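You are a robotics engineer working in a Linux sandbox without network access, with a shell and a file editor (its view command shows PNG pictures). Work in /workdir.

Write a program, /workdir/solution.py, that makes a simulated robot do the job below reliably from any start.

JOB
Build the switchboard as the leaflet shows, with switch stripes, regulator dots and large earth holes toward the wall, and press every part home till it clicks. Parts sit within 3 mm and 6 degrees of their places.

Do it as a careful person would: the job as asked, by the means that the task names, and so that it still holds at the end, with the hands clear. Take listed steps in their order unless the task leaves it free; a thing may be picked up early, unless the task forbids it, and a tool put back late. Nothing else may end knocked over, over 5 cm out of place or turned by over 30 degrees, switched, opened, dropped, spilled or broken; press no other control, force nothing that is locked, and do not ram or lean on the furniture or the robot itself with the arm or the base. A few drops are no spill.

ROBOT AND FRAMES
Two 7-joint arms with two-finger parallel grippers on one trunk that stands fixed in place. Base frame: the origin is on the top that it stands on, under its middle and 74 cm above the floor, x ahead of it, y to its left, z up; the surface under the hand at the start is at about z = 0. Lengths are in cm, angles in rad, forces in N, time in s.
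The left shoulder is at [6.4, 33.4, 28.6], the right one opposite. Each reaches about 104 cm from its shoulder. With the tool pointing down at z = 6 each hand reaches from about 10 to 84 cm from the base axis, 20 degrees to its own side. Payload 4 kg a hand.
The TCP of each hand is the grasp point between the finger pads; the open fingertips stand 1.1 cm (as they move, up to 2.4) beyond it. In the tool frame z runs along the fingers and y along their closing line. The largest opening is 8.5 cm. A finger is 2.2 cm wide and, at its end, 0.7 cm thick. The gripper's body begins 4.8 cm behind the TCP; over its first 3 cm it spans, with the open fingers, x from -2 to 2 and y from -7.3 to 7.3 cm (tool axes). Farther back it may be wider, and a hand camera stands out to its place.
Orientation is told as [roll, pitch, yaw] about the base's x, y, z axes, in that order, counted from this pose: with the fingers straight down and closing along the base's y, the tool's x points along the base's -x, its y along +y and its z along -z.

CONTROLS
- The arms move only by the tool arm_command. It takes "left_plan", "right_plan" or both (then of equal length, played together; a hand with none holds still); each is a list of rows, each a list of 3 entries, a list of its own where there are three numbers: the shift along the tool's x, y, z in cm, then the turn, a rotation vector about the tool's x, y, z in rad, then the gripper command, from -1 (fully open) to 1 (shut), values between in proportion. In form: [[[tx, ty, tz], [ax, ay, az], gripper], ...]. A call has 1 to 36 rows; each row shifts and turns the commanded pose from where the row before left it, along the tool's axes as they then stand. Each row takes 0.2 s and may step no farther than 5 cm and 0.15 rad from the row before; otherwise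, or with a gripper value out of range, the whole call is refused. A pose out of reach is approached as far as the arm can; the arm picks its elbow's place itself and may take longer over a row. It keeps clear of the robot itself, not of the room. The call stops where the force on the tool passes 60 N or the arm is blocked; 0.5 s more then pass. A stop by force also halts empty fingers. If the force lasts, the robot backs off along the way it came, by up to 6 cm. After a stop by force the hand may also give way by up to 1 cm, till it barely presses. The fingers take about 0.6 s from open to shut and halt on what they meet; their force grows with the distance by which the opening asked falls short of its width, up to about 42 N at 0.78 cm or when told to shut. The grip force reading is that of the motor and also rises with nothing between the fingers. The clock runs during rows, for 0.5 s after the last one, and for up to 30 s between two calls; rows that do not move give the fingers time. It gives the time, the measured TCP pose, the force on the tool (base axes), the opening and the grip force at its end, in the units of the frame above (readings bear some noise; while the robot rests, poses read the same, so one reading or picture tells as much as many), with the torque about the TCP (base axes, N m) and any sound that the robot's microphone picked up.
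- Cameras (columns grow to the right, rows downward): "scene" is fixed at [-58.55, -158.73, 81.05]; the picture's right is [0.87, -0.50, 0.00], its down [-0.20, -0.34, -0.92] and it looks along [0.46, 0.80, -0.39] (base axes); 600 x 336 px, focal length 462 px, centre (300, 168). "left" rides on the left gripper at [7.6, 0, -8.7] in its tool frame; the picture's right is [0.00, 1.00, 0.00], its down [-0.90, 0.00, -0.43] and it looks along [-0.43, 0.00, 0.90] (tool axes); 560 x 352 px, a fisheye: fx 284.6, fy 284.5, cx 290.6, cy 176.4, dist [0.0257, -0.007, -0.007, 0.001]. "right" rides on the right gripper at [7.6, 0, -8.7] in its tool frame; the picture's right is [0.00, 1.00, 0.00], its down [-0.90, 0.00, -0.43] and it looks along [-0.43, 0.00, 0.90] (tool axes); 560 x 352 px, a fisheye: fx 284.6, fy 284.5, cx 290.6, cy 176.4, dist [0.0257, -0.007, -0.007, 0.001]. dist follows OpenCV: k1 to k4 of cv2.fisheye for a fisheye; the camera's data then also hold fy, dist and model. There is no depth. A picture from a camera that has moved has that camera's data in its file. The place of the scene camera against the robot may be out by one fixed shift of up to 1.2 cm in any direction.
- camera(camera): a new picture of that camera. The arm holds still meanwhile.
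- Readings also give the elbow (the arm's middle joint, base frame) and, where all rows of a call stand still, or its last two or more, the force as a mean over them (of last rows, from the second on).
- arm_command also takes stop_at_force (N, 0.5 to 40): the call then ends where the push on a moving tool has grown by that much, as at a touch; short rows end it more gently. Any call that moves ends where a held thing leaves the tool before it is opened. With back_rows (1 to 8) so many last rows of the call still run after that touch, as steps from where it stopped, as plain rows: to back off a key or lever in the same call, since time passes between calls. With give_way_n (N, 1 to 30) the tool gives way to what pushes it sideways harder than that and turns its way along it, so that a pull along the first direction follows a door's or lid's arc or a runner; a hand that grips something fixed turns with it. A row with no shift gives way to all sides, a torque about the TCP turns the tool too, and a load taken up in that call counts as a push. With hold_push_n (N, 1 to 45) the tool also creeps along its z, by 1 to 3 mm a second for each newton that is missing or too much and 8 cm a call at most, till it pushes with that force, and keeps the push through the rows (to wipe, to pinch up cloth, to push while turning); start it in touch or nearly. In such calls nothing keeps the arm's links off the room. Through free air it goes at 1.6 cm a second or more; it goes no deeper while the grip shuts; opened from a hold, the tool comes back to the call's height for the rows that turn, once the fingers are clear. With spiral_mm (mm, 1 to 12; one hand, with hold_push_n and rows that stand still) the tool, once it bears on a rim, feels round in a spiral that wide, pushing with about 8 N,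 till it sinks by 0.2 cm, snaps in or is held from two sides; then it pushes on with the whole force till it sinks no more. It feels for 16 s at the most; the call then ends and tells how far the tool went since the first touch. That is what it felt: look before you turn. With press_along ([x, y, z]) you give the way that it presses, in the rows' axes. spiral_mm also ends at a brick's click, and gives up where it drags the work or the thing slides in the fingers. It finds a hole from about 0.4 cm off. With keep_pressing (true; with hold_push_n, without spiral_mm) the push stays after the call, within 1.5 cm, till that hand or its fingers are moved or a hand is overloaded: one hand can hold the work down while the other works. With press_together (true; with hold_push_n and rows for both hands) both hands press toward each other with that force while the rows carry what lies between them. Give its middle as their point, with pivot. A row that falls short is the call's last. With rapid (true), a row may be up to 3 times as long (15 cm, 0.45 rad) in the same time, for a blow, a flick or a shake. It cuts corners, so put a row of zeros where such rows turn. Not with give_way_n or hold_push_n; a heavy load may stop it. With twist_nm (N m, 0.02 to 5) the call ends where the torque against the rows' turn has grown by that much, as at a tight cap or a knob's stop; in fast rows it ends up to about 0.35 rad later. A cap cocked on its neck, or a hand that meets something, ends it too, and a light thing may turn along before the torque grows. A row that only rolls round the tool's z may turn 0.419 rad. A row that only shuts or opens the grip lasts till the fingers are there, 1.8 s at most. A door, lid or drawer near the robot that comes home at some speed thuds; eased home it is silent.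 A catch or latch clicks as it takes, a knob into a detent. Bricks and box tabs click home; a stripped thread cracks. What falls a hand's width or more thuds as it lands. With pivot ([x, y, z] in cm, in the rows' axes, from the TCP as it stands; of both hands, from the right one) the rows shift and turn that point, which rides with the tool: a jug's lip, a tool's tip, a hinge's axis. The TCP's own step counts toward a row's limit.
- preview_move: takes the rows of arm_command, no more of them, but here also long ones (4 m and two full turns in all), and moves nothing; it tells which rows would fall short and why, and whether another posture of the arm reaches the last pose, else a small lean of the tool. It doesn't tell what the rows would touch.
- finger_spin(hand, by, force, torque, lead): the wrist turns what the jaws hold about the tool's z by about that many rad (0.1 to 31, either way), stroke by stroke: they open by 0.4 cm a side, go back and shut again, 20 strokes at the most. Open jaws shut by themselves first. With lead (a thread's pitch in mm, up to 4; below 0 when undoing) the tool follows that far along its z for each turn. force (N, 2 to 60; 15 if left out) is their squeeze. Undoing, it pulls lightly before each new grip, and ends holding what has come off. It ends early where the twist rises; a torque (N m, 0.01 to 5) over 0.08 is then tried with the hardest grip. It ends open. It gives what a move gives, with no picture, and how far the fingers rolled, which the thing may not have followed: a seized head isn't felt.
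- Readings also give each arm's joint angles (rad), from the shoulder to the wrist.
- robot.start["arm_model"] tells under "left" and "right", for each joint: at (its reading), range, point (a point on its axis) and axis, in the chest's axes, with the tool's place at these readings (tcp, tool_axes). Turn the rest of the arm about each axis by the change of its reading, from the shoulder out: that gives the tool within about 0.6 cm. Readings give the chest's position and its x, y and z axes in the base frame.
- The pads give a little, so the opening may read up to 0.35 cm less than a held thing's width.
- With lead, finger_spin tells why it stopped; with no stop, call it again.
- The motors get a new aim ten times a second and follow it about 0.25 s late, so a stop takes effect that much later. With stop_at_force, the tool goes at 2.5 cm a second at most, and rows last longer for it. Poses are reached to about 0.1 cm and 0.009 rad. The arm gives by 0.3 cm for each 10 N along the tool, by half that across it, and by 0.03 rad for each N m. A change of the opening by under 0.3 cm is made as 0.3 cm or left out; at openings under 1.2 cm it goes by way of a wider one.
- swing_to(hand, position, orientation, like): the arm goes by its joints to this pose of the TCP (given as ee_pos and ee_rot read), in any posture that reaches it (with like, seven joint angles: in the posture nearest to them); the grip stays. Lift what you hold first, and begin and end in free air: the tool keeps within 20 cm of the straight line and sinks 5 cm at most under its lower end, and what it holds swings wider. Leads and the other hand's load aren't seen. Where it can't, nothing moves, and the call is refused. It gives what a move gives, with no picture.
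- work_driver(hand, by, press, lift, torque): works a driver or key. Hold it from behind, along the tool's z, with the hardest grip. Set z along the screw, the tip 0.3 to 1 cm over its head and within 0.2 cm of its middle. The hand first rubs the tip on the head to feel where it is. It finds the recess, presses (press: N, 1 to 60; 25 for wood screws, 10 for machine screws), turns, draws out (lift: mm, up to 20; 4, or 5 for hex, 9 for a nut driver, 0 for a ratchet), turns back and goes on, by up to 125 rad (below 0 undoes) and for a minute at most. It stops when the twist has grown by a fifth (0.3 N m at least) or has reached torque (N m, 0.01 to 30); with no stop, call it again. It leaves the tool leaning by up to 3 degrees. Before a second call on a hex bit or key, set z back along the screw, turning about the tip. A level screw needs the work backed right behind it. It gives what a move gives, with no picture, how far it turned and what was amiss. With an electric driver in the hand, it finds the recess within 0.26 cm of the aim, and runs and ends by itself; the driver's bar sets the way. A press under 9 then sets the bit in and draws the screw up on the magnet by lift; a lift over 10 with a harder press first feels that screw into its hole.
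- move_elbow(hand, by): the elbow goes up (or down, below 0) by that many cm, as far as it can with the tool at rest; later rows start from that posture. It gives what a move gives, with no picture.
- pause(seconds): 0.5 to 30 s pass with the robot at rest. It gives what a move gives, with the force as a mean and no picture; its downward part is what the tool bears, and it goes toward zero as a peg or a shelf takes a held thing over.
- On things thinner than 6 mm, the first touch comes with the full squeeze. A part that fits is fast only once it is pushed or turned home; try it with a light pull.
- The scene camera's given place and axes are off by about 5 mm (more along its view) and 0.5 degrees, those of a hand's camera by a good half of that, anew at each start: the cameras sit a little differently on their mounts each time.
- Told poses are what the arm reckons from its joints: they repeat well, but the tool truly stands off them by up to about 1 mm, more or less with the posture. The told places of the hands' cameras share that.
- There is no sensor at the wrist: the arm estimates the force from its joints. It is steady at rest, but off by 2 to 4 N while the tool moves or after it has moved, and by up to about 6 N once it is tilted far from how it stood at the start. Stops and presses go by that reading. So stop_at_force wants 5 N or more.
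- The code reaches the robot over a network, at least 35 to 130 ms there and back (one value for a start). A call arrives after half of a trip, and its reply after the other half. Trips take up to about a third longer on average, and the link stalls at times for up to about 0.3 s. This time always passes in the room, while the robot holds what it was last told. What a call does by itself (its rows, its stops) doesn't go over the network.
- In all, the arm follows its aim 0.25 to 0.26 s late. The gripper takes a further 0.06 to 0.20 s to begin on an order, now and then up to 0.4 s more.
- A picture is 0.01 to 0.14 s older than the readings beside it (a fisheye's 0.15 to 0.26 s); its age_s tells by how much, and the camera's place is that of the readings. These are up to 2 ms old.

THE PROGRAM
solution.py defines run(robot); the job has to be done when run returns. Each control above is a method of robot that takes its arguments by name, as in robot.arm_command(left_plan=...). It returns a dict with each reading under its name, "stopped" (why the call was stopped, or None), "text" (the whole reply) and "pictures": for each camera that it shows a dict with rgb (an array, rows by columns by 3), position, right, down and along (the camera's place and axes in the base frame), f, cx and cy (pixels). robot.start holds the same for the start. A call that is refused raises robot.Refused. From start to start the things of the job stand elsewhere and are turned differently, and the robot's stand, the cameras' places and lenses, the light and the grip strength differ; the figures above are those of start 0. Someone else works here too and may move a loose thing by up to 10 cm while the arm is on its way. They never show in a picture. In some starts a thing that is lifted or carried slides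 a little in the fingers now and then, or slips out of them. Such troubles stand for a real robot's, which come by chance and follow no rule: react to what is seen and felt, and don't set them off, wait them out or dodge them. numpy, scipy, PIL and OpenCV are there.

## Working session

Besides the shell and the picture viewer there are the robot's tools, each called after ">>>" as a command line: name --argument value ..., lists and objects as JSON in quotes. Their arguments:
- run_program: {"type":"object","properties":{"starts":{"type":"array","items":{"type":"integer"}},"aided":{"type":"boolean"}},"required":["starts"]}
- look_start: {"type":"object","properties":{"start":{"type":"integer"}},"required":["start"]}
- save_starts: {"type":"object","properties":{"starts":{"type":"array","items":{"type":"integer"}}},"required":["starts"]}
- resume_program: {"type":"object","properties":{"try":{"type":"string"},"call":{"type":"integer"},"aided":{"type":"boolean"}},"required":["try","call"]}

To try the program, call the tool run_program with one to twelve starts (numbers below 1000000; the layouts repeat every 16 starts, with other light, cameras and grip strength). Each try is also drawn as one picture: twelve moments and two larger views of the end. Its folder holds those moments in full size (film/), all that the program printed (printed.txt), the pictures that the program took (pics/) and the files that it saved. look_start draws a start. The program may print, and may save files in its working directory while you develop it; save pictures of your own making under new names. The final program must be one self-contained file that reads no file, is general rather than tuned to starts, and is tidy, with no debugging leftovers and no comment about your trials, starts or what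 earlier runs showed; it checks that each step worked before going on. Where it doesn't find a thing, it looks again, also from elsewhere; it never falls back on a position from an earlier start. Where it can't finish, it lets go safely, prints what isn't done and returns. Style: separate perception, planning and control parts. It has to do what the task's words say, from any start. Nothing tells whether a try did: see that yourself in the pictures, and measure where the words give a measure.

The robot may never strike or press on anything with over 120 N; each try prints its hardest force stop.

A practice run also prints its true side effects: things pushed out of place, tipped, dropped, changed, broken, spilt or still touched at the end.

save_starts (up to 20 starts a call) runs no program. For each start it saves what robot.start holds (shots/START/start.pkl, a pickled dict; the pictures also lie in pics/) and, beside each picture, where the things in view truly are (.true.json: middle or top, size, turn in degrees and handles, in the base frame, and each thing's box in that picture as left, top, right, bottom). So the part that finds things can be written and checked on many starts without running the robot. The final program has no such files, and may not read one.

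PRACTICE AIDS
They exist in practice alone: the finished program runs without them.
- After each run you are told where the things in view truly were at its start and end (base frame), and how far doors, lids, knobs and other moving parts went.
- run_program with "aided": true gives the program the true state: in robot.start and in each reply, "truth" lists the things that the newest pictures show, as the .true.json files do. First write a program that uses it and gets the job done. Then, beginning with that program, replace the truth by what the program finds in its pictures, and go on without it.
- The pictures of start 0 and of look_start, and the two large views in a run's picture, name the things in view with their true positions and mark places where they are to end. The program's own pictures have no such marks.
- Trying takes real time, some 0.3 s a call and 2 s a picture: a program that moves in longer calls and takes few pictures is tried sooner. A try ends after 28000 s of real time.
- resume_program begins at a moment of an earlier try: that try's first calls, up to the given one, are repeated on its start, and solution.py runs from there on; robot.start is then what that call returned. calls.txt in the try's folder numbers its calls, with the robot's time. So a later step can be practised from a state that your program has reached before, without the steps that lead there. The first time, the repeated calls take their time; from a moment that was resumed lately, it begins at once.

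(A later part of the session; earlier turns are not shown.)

```bash
cd /workdir; cat src/f_scene.py; cat dev/lib.py
```

```text
# ======================================================================================
# Perception: the scene
# ======================================================================================

def best_placement(evidence, plane, yaws, weights):
    """Slides a pattern over evidence on a level grid; gives its best pose and score.

    weights(u, v) gives the pattern, for each layer of evidence, at these distances from its middle.
    """
    step = plane[1, 0, 0] - plane[0, 0, 0]
    steps = np.arange(-int(17 / step), int(17 / step) + 1) * step
    x, y = np.meshgrid(steps, steps, indexing="ij")
    results = []
    for yaw in yaws:
        patterns = weights(np.abs(x * np.cos(yaw) + y * np.sin(yaw)), np.abs(y * np.cos(yaw) - x * np.sin(yaw)))
        scores = sum(cv2.filter2D(layer.astype(np.float32), -1, pattern.astype(np.float32), borderType=cv2.BORDER_CONSTANT)
                     for layer, pattern in zip(evidence, patterns))
        results.append((scores.max(), flat_pose(*plane.reshape(-1, 3)[scores.argmax()], yaw)))
    return max(results, key=lambda result: result[0])[::-1]


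def level_grid(centre, reach, step):
    steps = np.arange(-reach, reach + step / 2, step)
    return (grid(steps, steps, [0]) + centre).reshape(len(steps), len(steps), 3)


def share(region):
    return region / region.sum()


def against_table(picture):
    """Colour features, the table's typical ones, and how little each pixel looks like the table."""
    features = colour_features(cv2.GaussianBlur(picture.rgb, (0, 0), 0.6))
    green = greenness(features)
    return features, np.median(features[green > np.percentile(green, 80)], 0), ramp(green, 0.13, 0.05)


def find_board(pictures, near=None):
    """The board, up to half a turn, as a grey plate with two darker rows; with the strength of the evidence."""
    if near is None:
        plane, yaws = level_grid([45, 0, BOARD_TOP], 75, 0.5), np.radians(np.arange(0, 180, 4))
    else:
        plane, yaws = level_grid(near[:3, 3], 18, 0.2), yaw_of(near) + np.radians(np.arange(-7, 8))
    blur = 2.5 / (plane[1, 0, 0] - plane[0, 0, 0])
    plate, shade = np.zeros((2,) + plane.shape[:2])
    for picture in pictures:
        features, table, foreign = against_table(picture)
        off = features - table
        pixels = picture.project(plane)
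        seen = picture.shows(pixels)
        grey = seen * sample(foreign * ramp(off[..., 0], 0.55, 0.3) * ramp(off[..., 1] - off[..., 2], 0.4, 0.2), pixels)
        brightness = sample(features[..., 0], pixels)
        mean = cv2.GaussianBlur(brightness * grey, (0, 0), blur) / (cv2.GaussianBlur(grey, (0, 0), blur) + 1e-3)
        plate += (2 * grey - 1) * seen
        shade += np.clip(brightness - mean, -0.4, 0.4) * grey

    def weights(u, v):
        top, rows = (u < 10.9) & (v < 7.7), (u < 9.1) & (np.abs(v - ROW) < 2.05)
        around = (u < 14) & (v < 11) & ((u > 11.4) | (v > 8.2))
        return share(top) - 0.5 * share(around), 3 * (share(top & ~rows) - share(rows))

    return best_placement([plate, shade], plane, yaws, weights)


def facing_wall(board, pictures):
    """Turns the board's frame so that y points to the side where the leaflet hides the table."""
    def bare(side):
        points = place(board, grid(np.arange(-14, 15, 2), side * np.arange(23, 36, 2), [-BOARD_TOP]))
        return np.max([picture.shows(picture.project(points)) * (1 - sample(against_table(picture)[2], picture.project(points)))
                       for picture in pictures], 0).mean()

    return board if bare(-1) > bare(1) else board @ flat_pose(0, 0, 0, np.pi)


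def find_cover(picture, centre, height):
    """The cover as a bright frame with two windows, refined by its edges; None if it is not in the picture."""
    plane = level_grid([*centre[:2], height + 0.7], 45, 0.5)
    features, table, foreign = against_table(picture)
    pixels = picture.project(plane)
    bright = sample(foreign * ramp(features[..., 0] - table[0], 0.15, 0.45), pixels)

    def weights(u, v):
        outline, windows = (u < 11.4) & (v < 8.2), (u < 9.3) & (np.abs(v - ROW) < 2.35)
        return [share(outline & ~windows) - 0.6 * share(windows) - 0.4 * share((u < 13.4) & (v < 10.2) & ~outline)]

    rough, score = best_placement([(bright - 0.5) * picture.shows(pixels)], plane, np.radians(np.arange(0, 180, 5)), weights)
    return track_cover(picture, shifted(rough, -0.7 * Z)) if score > 0.45 else None


def track_cover(picture, rough):
    shape, freedom = COVER.shape, [0.7, 0.7, 0.15, 0.008, 0.008, 0.06]
    at = refine(picture.close_up(rough[:3, 3], 16, 7), shape, rough, np.eye(3), freedom, (6, 4, 3, 2))
    view = picture.close_up(at[:3, 3], 16)
    at = refine(view, shape, at, np.eye(3), freedom)
    if agreement(view, shape, at) < 0.6 or picture.shows(picture.project(place(at, shape.corners))).mean() < 0.3:
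        return None
    return Sighting(COVER, at, float(np.linalg.norm(picture.eye - at[:3, 3])), {COVER: 0.0}, True)


@dataclass(eq=False)
class Part:
    """A loose part as it is believed to be."""
    kind: Kind
    pose: np.ndarray
    distance: float = np.inf
    doubts: dict = field(default_factory=dict)
    face_seen: bool = False
    floor: float = 0.0
    failed: list = field(default_factory=list)   # tool poses at which taking it went wrong

    @property
    def centre(self):
        return place(self.pose, self.kind.shape.centre)

    @property
    def box(self):
        return self.kind.shape.box(self.pose)

    def update(self, sighting):
        weight = min(1.0, (20 / sighting.distance) ** 2)
        self.doubts = {kind: 0.6 * self.doubts.get(kind, 0) + weight * doubt for kind, doubt in sighting.doubts.items()}
        kind = min(self.doubts, key=self.doubts.get)
        self.kind, self.pose = kind, sighting.poses.get(kind, sighting.pose)
        self.distance, self.face_seen = sighting.distance, sighting.face_seen


class Scene:
    """All that the pictures have told about the table and what is on it."""
    STEP = 0.5

    def __init__(self, board):
        self.board = board
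        self.boards = {}          # the board as each arm has measured it
        self.parts, self.seated, self.clutter = [], [], []
        self.battens = None
        self.ground = shifted(board, -board[2, 3] * Z)
        self.u, self.v = np.arange(-75, 75, self.STEP), np.arange(-50, 55, self.STEP)
        self.cells = place(self.ground, grid(self.u, self.v, [0])).reshape(len(self.u), len(self.v), 3)
        self.bare, self.bare_from_afar = np.zeros((2,) + self.cells.shape[:2], bool)
        self.covered = np.zeros(self.bare.shape, int)
        self.unsearched = np.zeros(self.bare.shape)
        self.search_again(board[:3, 3], 40)
        self.place_back()

    # ---- what stands in the way

    def fixtures(self):
        top = -self.board[2, 3]
        return [Box.between(self.board, (-11.4, -8.2, top), (11.4, 8.2, 0)),
                Box.between(self.board, (-14.2, -10.4, top), (14.2, 10.4, top + 1.3)),
                Box.between(self.board, (4.3, 8, top), (6.8, 11, top + 4.2))]

    def seated_boxes(self):
        return [seat.kind.shape.box(seat.pose(self.board)) for seat in self.seated]

    def obstacles(self, without=None):
        boxes = [self.leaflet, self.wall, *self.fixtures(), *self.seated_boxes(), *self.clutter]
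        boxes += [part.box for part in self.parts if part is not without]
        if self.battens is not None and not (without is not None and without.kind is COVER):
            boxes.append(self.battens)
        return boxes

    def place_back(self):
        """Puts the leaflet and the wall right behind the farthest bare table that has been seen."""
        bare = ndimage.binary_opening(self.bare, np.ones((3, 3)))
        middle = np.abs(self.u) < 15
        seen = np.flatnonzero((bare[middle].mean(0) > 0.15) & (self.v > 11) & (self.v < 30))
        front = self.v[seen[-1]] if len(seen) else 12.0
        before = bare & (self.v < front + 2)
        edge = np.max(np.where(before, self.v, 0), axis=1)
        left, right = (max(np.percentile(edge[middle & (self.u * side > 0)], 70), front - 2) for side in (-1, 1))
        open_columns = bare[:, (self.v > front + 2) & (self.v < front + 6)].sum(1) > 3
        ends = [self.u[open_columns & (self.u * side > 12)] for side in (-1, 1)]
        low, high = ends[0].max(initial=-45), ends[1].min(initial=45)
        foot = self.ground @ flat_pose(0, (left + right) / 2, 0, np.clip((right - left) / 15, -0.07, 0.07))
        self.leaflet = Box.between(foot @ pose(axes=turn(X * -0.44)), (low - 0.5, -0.3, 0), (high + 0.5, 30, 35))
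        wide = ndimage.binary_opening(self.bare | self.bare_from_afar, np.ones((9, 9)))
        wall = max(self.v[wide.any(0)].max(initial=0), front + 18) - 2
        self.wall = Box.between(self.ground, (-300, wall, -50), (300, wall + 100, 250))

    def place_clutter(self):
        """Boxes around whatever else was seen to stand on the table."""
        unknown = (self.covered > 0) & ~self.bare
        labels, count = ndimage.label(ndimage.binary_opening(unknown, np.ones((4, 4))))
        self.clutter = []
        for index, region in enumerate(ndimage.find_objects(labels), 1):
            points = self.cells[region][labels[region] == index][:, :2].astype(np.float32)
            (x, y), (width, length), angle = cv2.minAreaRect(points)
            box = Box(flat_pose(x, y, 2.5, np.radians(angle)), np.array([width / 2 + 0.7, length / 2 + 0.7, 2.5]))
            if 9 < max(width, length) < 30 and all(box.distance(part.centre) > 2 for part in self.parts):
                self.clutter.append(box)

    def room_at(self):
        """For each cell the distance to the nearest cell that is not known to be bare table."""
        return ndimage.distance_transform_edt(ndimage.binary_closing(self.bare, np.ones((3, 3)))) * self.STEP

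    # ---- looking

    def search_again(self, centre, spread):
        distance = np.linalg.norm((self.cells - centre)[..., :2], axis=-1)
        on_table = (np.abs(self.u) < 60)[:, None] & (np.abs(self.v) < 36)
        self.unsearched = np.maximum(self.unsearched, on_table / (1 + (distance / spread) ** 2))

    def note_bare_table(self, picture, green, from_afar=False):
        pixels = picture.project(self.cells)
        bare = picture.shows(pixels) & (sample(green.astype(np.uint8), pixels, cv2.INTER_NEAREST) > 0)
        if from_afar:
            self.bare_from_afar |= bare
        else:
            self.bare |= bare & (unit(picture.eye - self.cells)[..., 2] > 0.35)
        self.place_back()

    def note(self, picture):
        """Brings the table's map and the loose parts up to date with a hand camera's picture."""
        table = table_colours(picture)
        foreign = cv2.GaussianBlur(gains(picture, table).max(-1), (0, 0), 1) > 2
        self.note_bare_table(picture, ~foreign & (greenness(colour_features(cv2.GaussianBlur(picture.rgb, (0, 0), 1))) > 0.09))
        self.note_cover(picture)
        small = [part for part in self.parts if part.kind is not COVER]
        for part in sorted(small, key=lambda part: np.linalg.norm(part.centre - picture.eye)):
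            self.recheck(part, picture, table, foreign)
        unexplained = self.discover(picture, table, foreign)
        free = self.without(picture)
        pixels = picture.project(self.cells)
        offset = picture.eye - self.cells
        close = (np.linalg.norm(offset, axis=-1) < 55) & (unit(offset)[..., 2] > 0.6)
        self.covered += close & free.shows(pixels) & (sample(foreign.astype(np.uint8), pixels, cv2.INTER_NEAREST) > 0)
        self.unsearched[ndimage.binary_erosion(close & picture.shows(pixels), np.ones((9, 9))) & ~self.shadowed(picture)] = 0
        for point in unexplained:
            near = np.linalg.norm((self.cells - point)[..., :2], axis=-1) < 3
            self.unsearched[near] = np.maximum(self.unsearched[near], 0.5)
        self.place_clutter()

    def shadowed(self, picture):
        """The cells that the fixed things hide in this picture, though they do not stand on them."""
        boxes = [self.leaflet, *self.fixtures()]
        mask = np.zeros_like(picture.usable)
        for box in boxes:
            picture.paint_box(mask, box, 1, 1.0)
        beside = np.min([box.distance(self.cells + Z) for box in boxes], 0) > 1
        return beside & (sample(mask, picture.project(self.cells), cv2.INTER_NEAREST) > 0)

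    def without(self, picture, keep=None):
        """The picture with all known things masked, but for the part to keep."""
        boxes = [(box, 0, 0.5) for box in [self.leaflet, *self.fixtures()]] + [(box, 0, 0.2) for box in self.seated_boxes()]
        boxes += [(part.box, int(part is keep), 0.5 if part.kind is COVER else 0.2) for part in self.parts]
        boxes += [] if self.battens is None else [(self.battens, 0, 0.2)]
        mask = np.ones_like(picture.usable)
        for box, value, margin in sorted(boxes, key=lambda entry: -entry[0].distance(picture.eye)):
            picture.paint_box(mask, box, value, margin)
        return replace(picture, usable=picture.usable & mask)

    def note_cover(self, picture):
        if any(seat.kind is COVER for seat in self.seated):
            return
        cover = next((part for part in self.parts if part.kind is COVER), None)
        sighting = None
        if cover is not None:
            distance = np.linalg.norm(cover.centre - picture.eye)
            if distance > min(1.2 * cover.distance + 8, 60) or picture.shows(picture.project(place(cover.pose, COVER.shape.corners))).mean() < 0.45:
                return
            sighting = track_cover(picture, cover.pose)
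        sighting = sighting or find_cover(picture, picture.eye, BATTEN) or (cover and find_cover(picture, picture.eye, 0))
        if sighting and cover is None:
            cover = Part(COVER, sighting.pose)
            self.parts.append(cover)
            self.battens = self.battens or Box.between(flat_pose(*sighting.pose[:2, 3], 0, yaw_of(sighting.pose)), (-9.5, -8.8, 0), (9.5, 8.8, BATTEN))
        if sighting:
            cover.update(sighting)
        elif cover is not None and distance < 30:
            self.lose(cover)

    def lose(self, part):
        self.parts.remove(part)
        self.search_again(part.centre, 10)

    def recheck(self, part, picture, table, foreign):
        """Drops a part that is gone from its place, and measures it anew where this picture shows it well."""
        distance = np.linalg.norm(part.centre - picture.eye)
        steep = unit(picture.eye - part.centre)[2] > 0.5
        if distance > 55 or not steep or not picture.shows(picture.project(part.centre)[None])[0]:
            return
        alone = self.without(picture, part)
        if alone.shows(picture.project(part.box.corners() * 0.8 + part.centre * 0.2)).mean() < 0.7:
            return
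        if foreign[(picture.labels(part.kind.shape, part.pose) > 0) & (alone.usable > 0)].mean() < 0.2:
            self.lose(part)
        elif distance < max(0.85 * part.distance, 24):
            sighting = identify(alone, table, [(part.kind, part.pose)], part.floor)
            sighting = sighting or recognise(alone, table, part.centre, part.floor)
            if sighting:
                part.update(sighting)
            else:
                part.distance = np.inf

    def discover(self, picture, table, foreign):
        """Adds the parts that were not known yet; gives the places of things that it cannot make out."""
        unexplained = []
        for _ in range(3):
            free = self.without(picture)
            blobs = cv2.morphologyEx(foreign.astype(np.uint8) & free.usable, cv2.MORPH_OPEN, np.ones((3, 3)))
            _, _, stats, centres = cv2.connectedComponentsWithStats(blobs)
            found = False
            for area, point in zip(stats[1:, cv2.CC_STAT_AREA], picture.on_plane(centres[1:], 1.2)):
                distance = np.linalg.norm(point - picture.eye)
                u, v, _ = place(inverse(self.ground), point)
                if (distance > 55 or picture.eye[2] < 0.55 * distance or not 1.3 < area * (distance / picture.focal[0]) ** 2 < 70
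                        or abs(u) > 62 or abs(v) > 39 or any(apart(point, other) < 1.5 for other in unexplained)):
                    continue
                sighting = recognise(self.without(picture), table, point)
                if sighting:
                    part = Part(sighting.kind, sighting.pose)
                    part.update(sighting)
                    self.parts = [other for other in self.parts if apart(other.centre, part.centre) > 1.8] + [part]
                    found = True
                elif free.shows(picture.project(point + grid([-1.5, 1.5], [-1.5, 1.5], [0]))).all():
                    unexplained.append(point)
            if not found:
                break
        return unexplained
import os,pickle,json,glob,time,sys
os.chdir('/workdir')
for _f in sorted(glob.glob('src/*.py'),key=lambda f:f.split('_')[0]): exec(compile(open(_f).read(),_f,'exec'))
np.set_printoptions(precision=2,suppress=True,linewidth=170)
NAMES={'white switch module':WHITE_SWITCH,'red switch module':RED_SWITCH,'grey blank module':BLANK,'indicator module':INDICATOR,'outlet module':OUTLET,'regulator module':REGULATOR,'orange lens':LENS,'regulator grip':KNOB}
def truth_of(s):
    T={}
    for c in ['scene','left','right']:
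        for th in json.load(open(f'shots/{s}/pics/000_{c}.true.json'))['things']: T[(th['name'],tuple(th['centre']))]=th
    return list(T.values())
def true_pose(t,side=2):
    k=NAMES[t['name']]; r=k.rests[0] if t['tilt']<20 else k.shape.resting(X if side==1 else -X)
    return k,flat_pose(t['centre'][0],t['centre'][1],0,np.radians(t['yaw']))@r
def tool_of(d,c): return pose(d[c+'_ee_pos'],Rotation.from_euler('xyz',d[c+'_ee_rot']).as_matrix()@POINTING_DOWN)
def shot(run,name):
    rep=pickle.load(open(glob.glob(f'runs/{run:03d}_*')[0]+f'/{name}.pkl','rb')); return Picture.from_reply(list(rep['pictures'].values())[0]),rep
def overlay(view,shape,at,size=300,text=''):
    f=size/view.rgb.shape[0]; big=Picture(None,np.ones((size,size),np.uint8),view.frame,view.focal*f,(view.centre+.5)*f-.5)
    im=cv2.resize(np.clip(view.rgb,0,255).astype(np.uint8)[...,::-1],(size,size),interpolation=cv2.INTER_CUBIC); im=(255*(im/255.)**.75).astype(np.uint8)
    im[cv2.resize(view.usable,(size,size),interpolation=cv2.INTER_NEAREST)==0,0]=160
    if shape is not None:
        l=big.labels(shape,at); e=(l!=np.roll(l,1,0))|(l!=np.roll(l,1,1)); im[e]=im[e]*.4+np.array([0,153,153])
    cv2.putText(im,text,(3,13),0,.42,(0,255,255)); return im
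def sheet(ims,cols=6,out='v/a.png'):
    ims=list(ims)
    while len(ims)%cols: ims.append(ims[0]*0)
    cv2.imwrite(out,np.vstack([np.hstack(ims[i:i+cols]) for i in range(0,len(ims),cols)]))
def tipz(o): return 2.4-5.69+np.sqrt(32.66-(o/2-.5)**2)
_d=pickle.load(open('shots/0/start.pkl','rb')); CAM0=inverse(tool_of(_d,'left'))@Picture.from_reply(_d['pictures']['left']).frame
def own(p,o=8.5):
    p.hide(finger_boxes(p.frame@inverse(CAM0),o),.2); return p
```

```bash
cd /workdir; cat dev/t5.py; echo ------; cat dev/exp.py; echo -----; cat solution.py | head -80; ls runs; ls runs/* | head -60
```

```text
exec(open('/workdir/dev/lib.py').read())
ims=[]; boards={}
for s in range(16):
    d=pickle.load(open(f'shots/{s}/start.pkl','rb')); K={c:Kinematics(d['arm_model'][c],np.array(d['chest position'])) for c in SIDES}
    P={c:Picture.from_reply(v) for c,v in d['pictures'].items()}; err=[]
    for c in SIDES:
        q=np.array(d[c+'_joint angles']); T=tool_of(d,c); J,C=K[c].postures(T[None]); ok=np.isfinite(C[0])
        err+=[*pose_gap(K[c].forward(q)[2],T),np.abs(K[c].forward(J[0,ok])[2]-T).max()]
        P[c].hide(finger_boxes(T,8.5),.3)
    t=time.time(); b,sc=find_board(P.values()); b=facing_wall(b,P.values()); b2,sc2=find_board(P.values(),b); boards[s]=b2
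    S=Scene(b2); S.note_bare_table(P['scene'],against_table(P['scene'])[2]<.5,True); t1=time.time()
    for c in SIDES: S.note(P[c])
    T=truth_of(s); m=[min(T,key=lambda t:apart(t['centre'],p.centre)) for p in S.parts]
    print(s,np.round(err,3).max(),b2[:2,3],np.degrees(yaw_of(b2)).round(),round(sc,1),'t',round(t1-t,1),round(time.time()-t1,1),'found',len(S.parts),'cover',any(p.kind is COVER for p in S.parts),'bad',[(p.kind.name,p.centre.round()) for p,t in zip(S.parts,m) if apart(t['centre'],p.centre)>1.2 or NAMES.get(t['name'],COVER) is not p.kind],'leaf',place(inverse(S.ground),S.leaflet.corners()[[0,4]])[:,:2].round(1).ravel(),'wall',place(inverse(S.ground),S.wall.corners()[0])[1].round(),len(S.clutter))
    im=np.dstack([S.bare_from_afar*120,S.bare*150+S.unsearched*0,((S.covered>0)&~S.bare)*255]).astype(np.uint8).transpose(1,0,2)[::-1].copy()
    for bx in S.obstacles()[2:]+[S.leaflet]:
        L=place(inverse(S.ground),bx.corners()); cv2.polylines(im,[cv2.convexHull(np.c_[(L[:,0]+75)*2,(55-L[:,1])*2].astype(np.int32))],True,(255,255,255))
    ims.append(cv2.resize(im,None,fx=1.5,fy=1.5))
sheet(ims,4); pickle.dump(boards,open('dev/boards2.pkl','wb'))
------
MODEL={'left': {'at': [0.76533, 0.54681, 0.09564, 0.92694, -0.04974, 1.66976, 2.45254], 'range': [[-3.05433, 3.05433], [-2.19911, 2.19911], [-3.05433, 3.05433], [0.03491, 2.53073], [-3.05433, 3.05433], [-2.04204, 2.04204], [-3.05433, 3.05433]], 'point': [[6.0, 33.0, -12.83], [6.37, 33.39, 0.0], [14.7, 26.27, 17.97], [22.19, 18.2, 35.91], [37.8, 4.52, 37.94], [45.93, -2.19, 38.98], [45.92, -2.2, 22.24]], 'axis': [[0.0, 0.0, -1.0], [0.6928, 0.7211, 0.0], [0.3749, -0.3602, 0.8542], [0.6308, 0.7743, 0.0496], [0.7684, -0.6323, 0.0987], [0.6354, 0.7722, 0.0002], [0.0001, 0.0002, -1.0]], 'slides': [False, False, False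, False, False, False, False], 'tcp': [45.92, -2.2, 8.03], 'tool_axes': [[-1.0, -0.0005, -0.0001], [-0.0005, 1.0, 0.0002], [0.0001, 0.0002, -1.0]]}, 'right': {'at': [0.02025, 0.31486, 0.65747, 1.65108, -0.20106, 1.24599, -2.46353], 'range': [[-3.05433, 3.05433], [-2.19911, 2.19911], [-3.05433, 3.05433], [0.03491, 2.53073], [-3.05433, 3.05433], [-2.04204, 2.04204], [-3.05433, 3.05433]], 'point': [[6.0, -33.0, -12.83], [6.01, -33.54, 0.0], [12.54, -34.04, 20.01], [19.41, -33.4, 39.89], [35.15, -45.27, 33.08], [42.97, -51.55, 29.69], [42.96, -51.52, 12.94]], 'axis': [[0.0, 0.0, 1.0], [-0.0203, 0.9998, 0.0], [-0.3097, -0.0063, -0.9508], [0.5649, 0.8032, -0.1893], [-0.7376, 0.5943, 0.3207], [0.6274, 0.7787, -0.0002], [0.0014, -0.0009, 1.0]], 'slides': [False, False, False, False, False, False, False], 'tcp': [42.94, -51.51, -1.26], 'tool_axes': [[-1.0, 0.0002, 0.0014], [0.0002, 1.0, 0.0009], [-0.0014, 0.0009, -1.0]]}}
def Rz(a): return Rot.from_euler('z',a).as_matrix()
def tool(yaw,tilt=0): return Rz(yaw)@Rot.from_euler('y',-tilt).as_matrix()@R0
def tip(o): return 2.4-5.69+np.sqrt(32.66-(o/2-.5)**2)
def gcmd(o): return float(np.clip(1-o/4.25,-1,1))
UP=np.array([0,0,1.])
class Kin:
    def __init__(s,m,chest):
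        s.q0=np.array(m['at']); s.pt=np.array(m['point'])+chest; s.ax=np.array(m['axis']); s.ax/=np.linalg.norm(s.ax,axis=1)[:,None]
        s.tcp=np.array(m['tcp'])+chest; s.R=Rot.from_matrix(np.array(m['tool_axes']).T).as_matrix(); s.lim=np.array(m['range'])
    def fk(s,q):
        R=np.eye(3); t=np.zeros(3); P=[];A=[]
        for i in range(7):
            P.append(R@s.pt[i]+t);A.append(R@s.ax[i]); Q=Rot.from_rotvec(A[-1]*(q[i]-s.q0[i])).as_matrix(); t=Q@(t-P[-1])+P[-1]; R=Q@R
        return R@s.tcp+t,R@s.R,np.array(P),np.array(A)
    def ik(s,p,R):
        best=None
        for q3 in (0,.5,-.5):
          for q7 in (0,2,-2):
            az=np.arctan2(p[1]-s.pt[0,1],p[0]-s.pt[0,0]); q=np.array([az*s.ax[0,2],.6,q3,1.5,0,1,q7])
            for it in range(60):
                t,Q,P,A=s.fk(q); e=np.r_[(p-t)/30,Rot.from_matrix(R@Q.T).as_rotvec()]; J=np.vstack([np.cross(A,t-P).T/30,A.T]); J[:,2]=0
                d=J.T@np.linalg.solve(J@J.T+1e-3*np.eye(6),e); q=np.clip(q+d*min(1,.5/np.abs(d).max()),s.lim[:,0]+.1,s.lim[:,1]-.1)
                if np.abs(e).max()<1e-3: break
            c=abs(q3)+.1*abs(q[4])+5*max(0,abs(q[6])-2.7)
            if np.abs(e).max()<2e-3 and (best is None or c<best[0]): best=(c,q)
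        return best[1]
class Arm:
    def __init__(s,robot,side):
        s.r=robot; s.side=side; s.g=-1.; s.take(robot.start); s.sync(); s.kin=Kin(MODEL[side],np.array(robot.start['chest position']))
    def sync(s): s.ap,s.aR=s.p.copy(),s.R.copy()
    def take(s,rep,tag=None):
        s.rep=rep; s.p=np.array(rep[s.side+'_ee_pos'],float); s.R=rot_of(rep[s.side+'_ee_rot']); s.q=np.array(rep[s.side+'_joint angles'])
        if tag:
            extra={k:v for k,v in rep.items() if not k.startswith(('left_','right_','chest','text','truth','pictures','left joints','right joints')) and v is not None}
            extra={k:(v[:40] if k=='stopped' else v) for k,v in extra.items() if not k.startswith('stopped in')}
            if tag not in ('go','swing','grip') or len(extra)>1: print(tag,s.p,'lag',round(s.p[2]-s.ap[2],2),'F',rep[s.side+'_ft_force'],'o',rep[s.side+'_opening'],extra)
        if rep['stopped']: s.sync()
        return rep
    def go(s,q,Q=None,o=None,step=4.5,still=1,tag='go',**kw):
        p,R=s.ap,s.aR; Q=R if Q is None else Q; q=np.asarray(q,float); rows=[]
        if o is not None: s.g=gcmd(o)
        rv=Rot.from_matrix(R.T@Q).as_rotvec(); n=int(max(1,np.ceil(np.linalg.norm(q-p)/step),np.ceil(np.linalg.norm(rv)/.14))); d=(q-p)/n
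        for i in range(n):
            rows.append([list(map(float,R.T@d)),list(map(float,rv/n)),s.g]); R=R@Rot.from_rotvec(rv/n).as_matrix()
        rows+=[[[0,0,0],[0,0,0],s.g]]*still
        s.ap,s.aR=q,Q
        return s.take(s.r.arm_command(**{s.side+'_plan':rows},**kw),tag)
    def grip(s,o): return s.go(s.ap,o=o,still=0,tag='grip')
    def swing(s,p,R):
        p=np.asarray(p,float); q=s.kin.ik(p,R); q0=s.q; s.ap,s.aR=p,R; t=s.rep['t']
        rep=s.take(s.r.swing_to(hand=s.side,position=list(map(float,p)),orientation=list(map(float,rpy_of(R))),like=list(map(float,q))),'swing')
        if 0: print('    dq',np.round(q-q0,2),'dt',round(rep['t']-t,1),'miss',np.round(s.q-q,2),'fk',np.round(s.kin.fk(s.q)[0]-s.p,2))
    def shot(s,name):
        rep=s.r.camera(camera=s.side); rep['pose']=(s.p,s.R); pickle.dump(rep,open(name+'.pkl','wb')); s.truth=rep.get('truth'); return rep
    def near(s,p,kind=''):
        T=s.truth['things'] if isinstance(s.truth,dict) else s.truth
        t=min([t for t in T if kind in t['name']] or T,key=lambda t:np.linalg.norm(np.array(t['centre'])[:2]-np.asarray(p)[:2])+(5 if 'cover' in t['name'] else 0)); print('   truth',t['name'][:9],t['centre'],t['yaw'],t['tilt'],t['foot_top_z']); return t
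-----
import numpy as np, cv2, pickle, json, time
from scipy.spatial.transform import Rotation as Rot
R0=np.diag([-1.,1.,-1.])
def rot_of(rpy): return Rot.from_euler('xyz',rpy).as_matrix()@R0
def rpy_of(R): return Rot.from_matrix(R@R0).as_euler('xyz')
def unit(v):
    v=np.asarray(v,float); return v/np.linalg.norm(v)
def cam_axes(p): return np.array([p['right'],p['down'],p['along']],float)
def project(p,X):
    X=np.asarray(X,float); c=(X-np.asarray(p['position']))@cam_axes(p).T
    if p.get('model')=='fisheye':
        r=np.hypot(c[...,0],c[...,1]); th=np.arctan2(r,c[...,2]); k=p['dist']; t2=th*th
        d=th*(1+t2*(k[0]+t2*(k[1]+t2*(k[2]+t2*k[3])))); s=d/np.maximum(r,1e-9)
        return np.stack([p['cx']+p['f']*c[...,0]*s,p['cy']+p['fy']*c[...,1]*s],-1)
    return np.stack([p['cx']+p['f']*c[...,0]/c[...,2],p['cy']+p['f']*c[...,1]/c[...,2]],-1)
def rays(p,uv):
    uv=np.asarray(uv,float)
    if p.get('model')=='fisheye':
        x=(uv[...,0]-p['cx'])/p['f']; y=(uv[...,1]-p['cy'])/p['fy']; d=np.hypot(x,y); th=d.copy(); k=p['dist']
        for _ in range(8):
            t2=th*th; th=d/(1+t2*(k[0]+t2*(k[1]+t2*(k[2]+t2*k[3]))))
        s=np.sin(th)/np.maximum(d,1e-9); c=np.stack([x*s,y*s,np.cos(th)],-1)
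    else:
        c=np.stack([(uv[...,0]-p['cx'])/p['f'],(uv[...,1]-p['cy'])/p['f'],np.ones(uv.shape[:-1])],-1)
    return c@cam_axes(p)
def on_plane(p,uv,z):
    r=rays(p,uv); o=np.asarray(p['position']); return o+r*((z-o[2])/r[...,2])[...,None]
MODEL={'left': {'at': [0.76533, 0.54681, 0.09564, 0.92694, -0.04974, 1.66976, 2.45254], 'range': [[-3.05433, 3.05433], [-2.19911, 2.19911], [-3.05433, 3.05433], [0.03491, 2.53073], [-3.05433, 3.05433], [-2.04204, 2.04204], [-3.05433, 3.05433]], 'point': [[6.0, 33.0, -12.83], [6.37, 33.39, 0.0], [14.7, 26.27, 17.97], [22.19, 18.2, 35.91], [37.8, 4.52, 37.94], [45.93, -2.19, 38.98], [45.92, -2.2, 22.24]], 'axis': [[0.0, 0.0, -1.0], [0.6928, 0.7211, 0.0], [0.3749, -0.3602, 0.8542], [0.6308, 0.7743, 0.0496], [0.7684, -0.6323, 0.0987], [0.6354, 0.7722, 0.0002], [0.0001, 0.0002, -1.0]], 'slides': [False, False, False, False, False, False, False], 'tcp': [45.92, -2.2, 8.03], 'tool_axes': [[-1.0, -0.0005, -0.0001], [-0.0005, 1.0, 0.0002], [0.0001, 0.0002, -1.0]]}, 'right': {'at': [0.02025, 0.31486, 0.65747, 1.65108, -0.20106, 1.24599, -2.46353], 'range': [[-3.05433, 3.05433], [-2.19911, 2.19911], [-3.05433, 3.05433], [0.03491, 2.53073], [-3.05433, 3.05433], [-2.04204, 2.04204], [-3.05433, 3.05433]], 'point': [[6.0, -33.0, -12.83], [6.01, -33.54, 0.0], [12.54, -34.04, 20.01], [19.41, -33.4, 39.89], [35.15, -45.27, 33.08], [42.97, -51.55, 29.69], [42.96, -51.52, 12.94]], 'axis': [[0.0, 0.0, 1.0], [-0.0203, 0.9998, 0.0], [-0.3097, -0.0063, -0.9508], [0.5649, 0.8032, -0.1893], [-0.7376, 0.5943, 0.3207], [0.6274, 0.7787, -0.0002], [0.0014, -0.0009, 1.0]], 'slides': [False, False, False, False, False, False, False], 'tcp': [42.94, -51.51, -1.26], 'tool_axes': [[-1.0, 0.0002, 0.0014], [0.0002, 1.0, 0.0009], [-0.0014, 0.0009, -1.0]]}}
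def Rz(a): return Rot.from_euler('z',a).as_matrix()
def tool(yaw,tilt=0): return Rz(yaw)@Rot.from_euler('y',-tilt).as_matrix()@R0
def tip(o): return 2.4-5.69+np.sqrt(32.66-(o/2-.5)**2)
def gcmd(o): return float(np.clip(1-o/4.25,-1,1))
UP=np.array([0,0,1.])
class Kin:
    def __init__(s,m,chest):
        s.q0=np.array(m['at']); s.pt=np.array(m['point'])+chest; s.ax=np.array(m['axis']); s.ax/=np.linalg.norm(s.ax,axis=1)[:,None]
        s.tcp=np.array(m['tcp'])+chest; s.R=Rot.from_matrix(np.array(m['tool_axes']).T).as_matrix(); s.lim=np.array(m['range'])
    def fk(s,q):
        R=np.eye(3); t=np.zeros(3); P=[];A=[]
        for i in range(7):
            P.append(R@s.pt[i]+t);A.append(R@s.ax[i]); Q=Rot.from_rotvec(A[-1]*(q[i]-s.q0[i])).as_matrix(); t=Q@(t-P[-1])+P[-1]; R=Q@R
        return R@s.tcp+t,R@s.R,np.array(P),np.array(A)
    def ik(s,p,R):
        best=None
        for q3 in (0,.5,-.5):
          for q7 in (0,2,-2):
            az=np.arctan2(p[1]-s.pt[0,1],p[0]-s.pt[0,0]); q=np.array([az*s.ax[0,2],.6,q3,1.5,0,1,q7])
            for it in range(60):
                t,Q,P,A=s.fk(q); e=np.r_[(p-t)/30,Rot.from_matrix(R@Q.T).as_rotvec()]; J=np.vstack([np.cross(A,t-P).T/30,A.T]); J[:,2]=0
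                d=J.T@np.linalg.solve(J@J.T+1e-3*np.eye(6),e); q=np.clip(q+d*min(1,.5/np.abs(d).max()),s.lim[:,0]+.1,s.lim[:,1]-.1)
                if np.abs(e).max()<1e-3: break
            c=abs(q3)+.1*abs(q[4])+5*max(0,abs(q[6])-2.7)
            if np.abs(e).max()<2e-3 and (best is None or c<best[0]): best=(c,q)
        return best[1]
class Arm:
    def __init__(s,robot,side):
        s.r=robot; s.side=side; s.g=-1.; s.take(robot.start); s.sync(); s.kin=Kin(MODEL[side],np.array(robot.start['chest position']))
    def sync(s): s.ap,s.aR=s.p.copy(),s.R.copy()
    def take(s,rep,tag=None):
        s.rep=rep; s.p=np.array(rep[s.side+'_ee_pos'],float); s.R=rot_of(rep[s.side+'_ee_rot']); s.q=np.array(rep[s.side+'_joint angles'])
        if tag:
            extra={k:v for k,v in rep.items() if not k.startswith(('left_','right_','chest','text','truth','pictures','left joints','right joints')) and v is not None}
            extra={k:(v[:40] if k=='stopped' else v) for k,v in extra.items() if not k.startswith('stopped in')}
            if tag not in ('go','swing','grip') or len(extra)>1: print(tag,s.p,'lag',round(s.p[2]-s.ap[2],2),'F',rep[s.side+'_ft_force'],'o',rep[s.side+'_opening'],extra)
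        if rep['stopped']: s.sync()
        return rep
    def go(s,q,Q=None,o=None,step=4.5,still=1,tag='go',**kw):
        p,R=s.ap,s.aR; Q=R if Q is None else Q; q=np.asarray(q,float); rows=[]
        if o is not None: s.g=gcmd(o)
        rv=Rot.from_matrix(R.T@Q).as_rotvec(); n=int(max(1,np.ceil(np.linalg.norm(q-p)/step),np.ceil(np.linalg.norm(rv)/.14))); d=(q-p)/n
        for i in range(n):
            rows.append([list(map(float,R.T@d)),list(map(float,rv/n)),s.g]); R=R@Rot.from_rotvec(rv/n).as_matrix()
        rows+=[[[0,0,0],[0,0,0],s.g]]*still
        s.ap,s.aR=q,Q
        return s.take(s.r.arm_command(**{s.side+'_plan':rows},**kw),tag)
    def grip(s,o): return s.go(s.ap,o=o,still=0,tag='grip')
    def swing(s,p,R):
        p=np.asarray(p,float); q=s.kin.ik(p,R); q0=s.q; s.ap,s.aR=p,R; t=s.rep['t']
        rep=s.take(s.r.swing_to(hand=s.side,position=list(map(float,p)),orientation=list(map(float,rpy_of(R))),like=list(map(float,q))),'swing')
        if 0: print('    dq',np.round(q-q0,2),'dt',round(rep['t']-t,1),'miss',np.round(s.q-q,2),'fk',np.round(s.kin.fk(s.q)[0]-s.p,2))
002_start1
003_start0
004_start0
005_start0
006_start0
007_start0
008_start0
009_start0
runs/002_start1:
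pics

runs/003_start0:
board0.pkl
board1.pkl
board2.pkl
calls.txt
film
film.png
leaf_0_0.17.pkl
leaf_0_0.5.pkl
leaf_0_0.83.pkl
leaf_1_0.17.pkl
leaf_1_0.5.pkl
leaf_1_0.83.pkl
leaf_2_0.17.pkl
leaf_2_0.5.pkl
leaf_2_0.83.pkl
part0.pkl
part1.pkl
part2.pkl
part3.pkl
pics
printed.txt
rp0.pkl
rp1.pkl
rp2.pkl
solution.py

runs/004_start0:
calL0.pkl
calL1.pkl
calL2.pkl
calL3.pkl
calL4.pkl
calL5.pkl
calL6.pkl
calR0.pkl
calR1.pkl
calR2.pkl
calR3.pkl
calR4.pkl
calR5.pkl
calls.txt
film
film.png
hand0.pkl
hand1.pkl
hand2.pkl
hand3.pkl
hand4.pkl
handg0.pkl
handg1.pkl
handg2.pkl
handg3.pkl
handg4.pkl
own0.pkl
own1.pkl
own2.pkl
```

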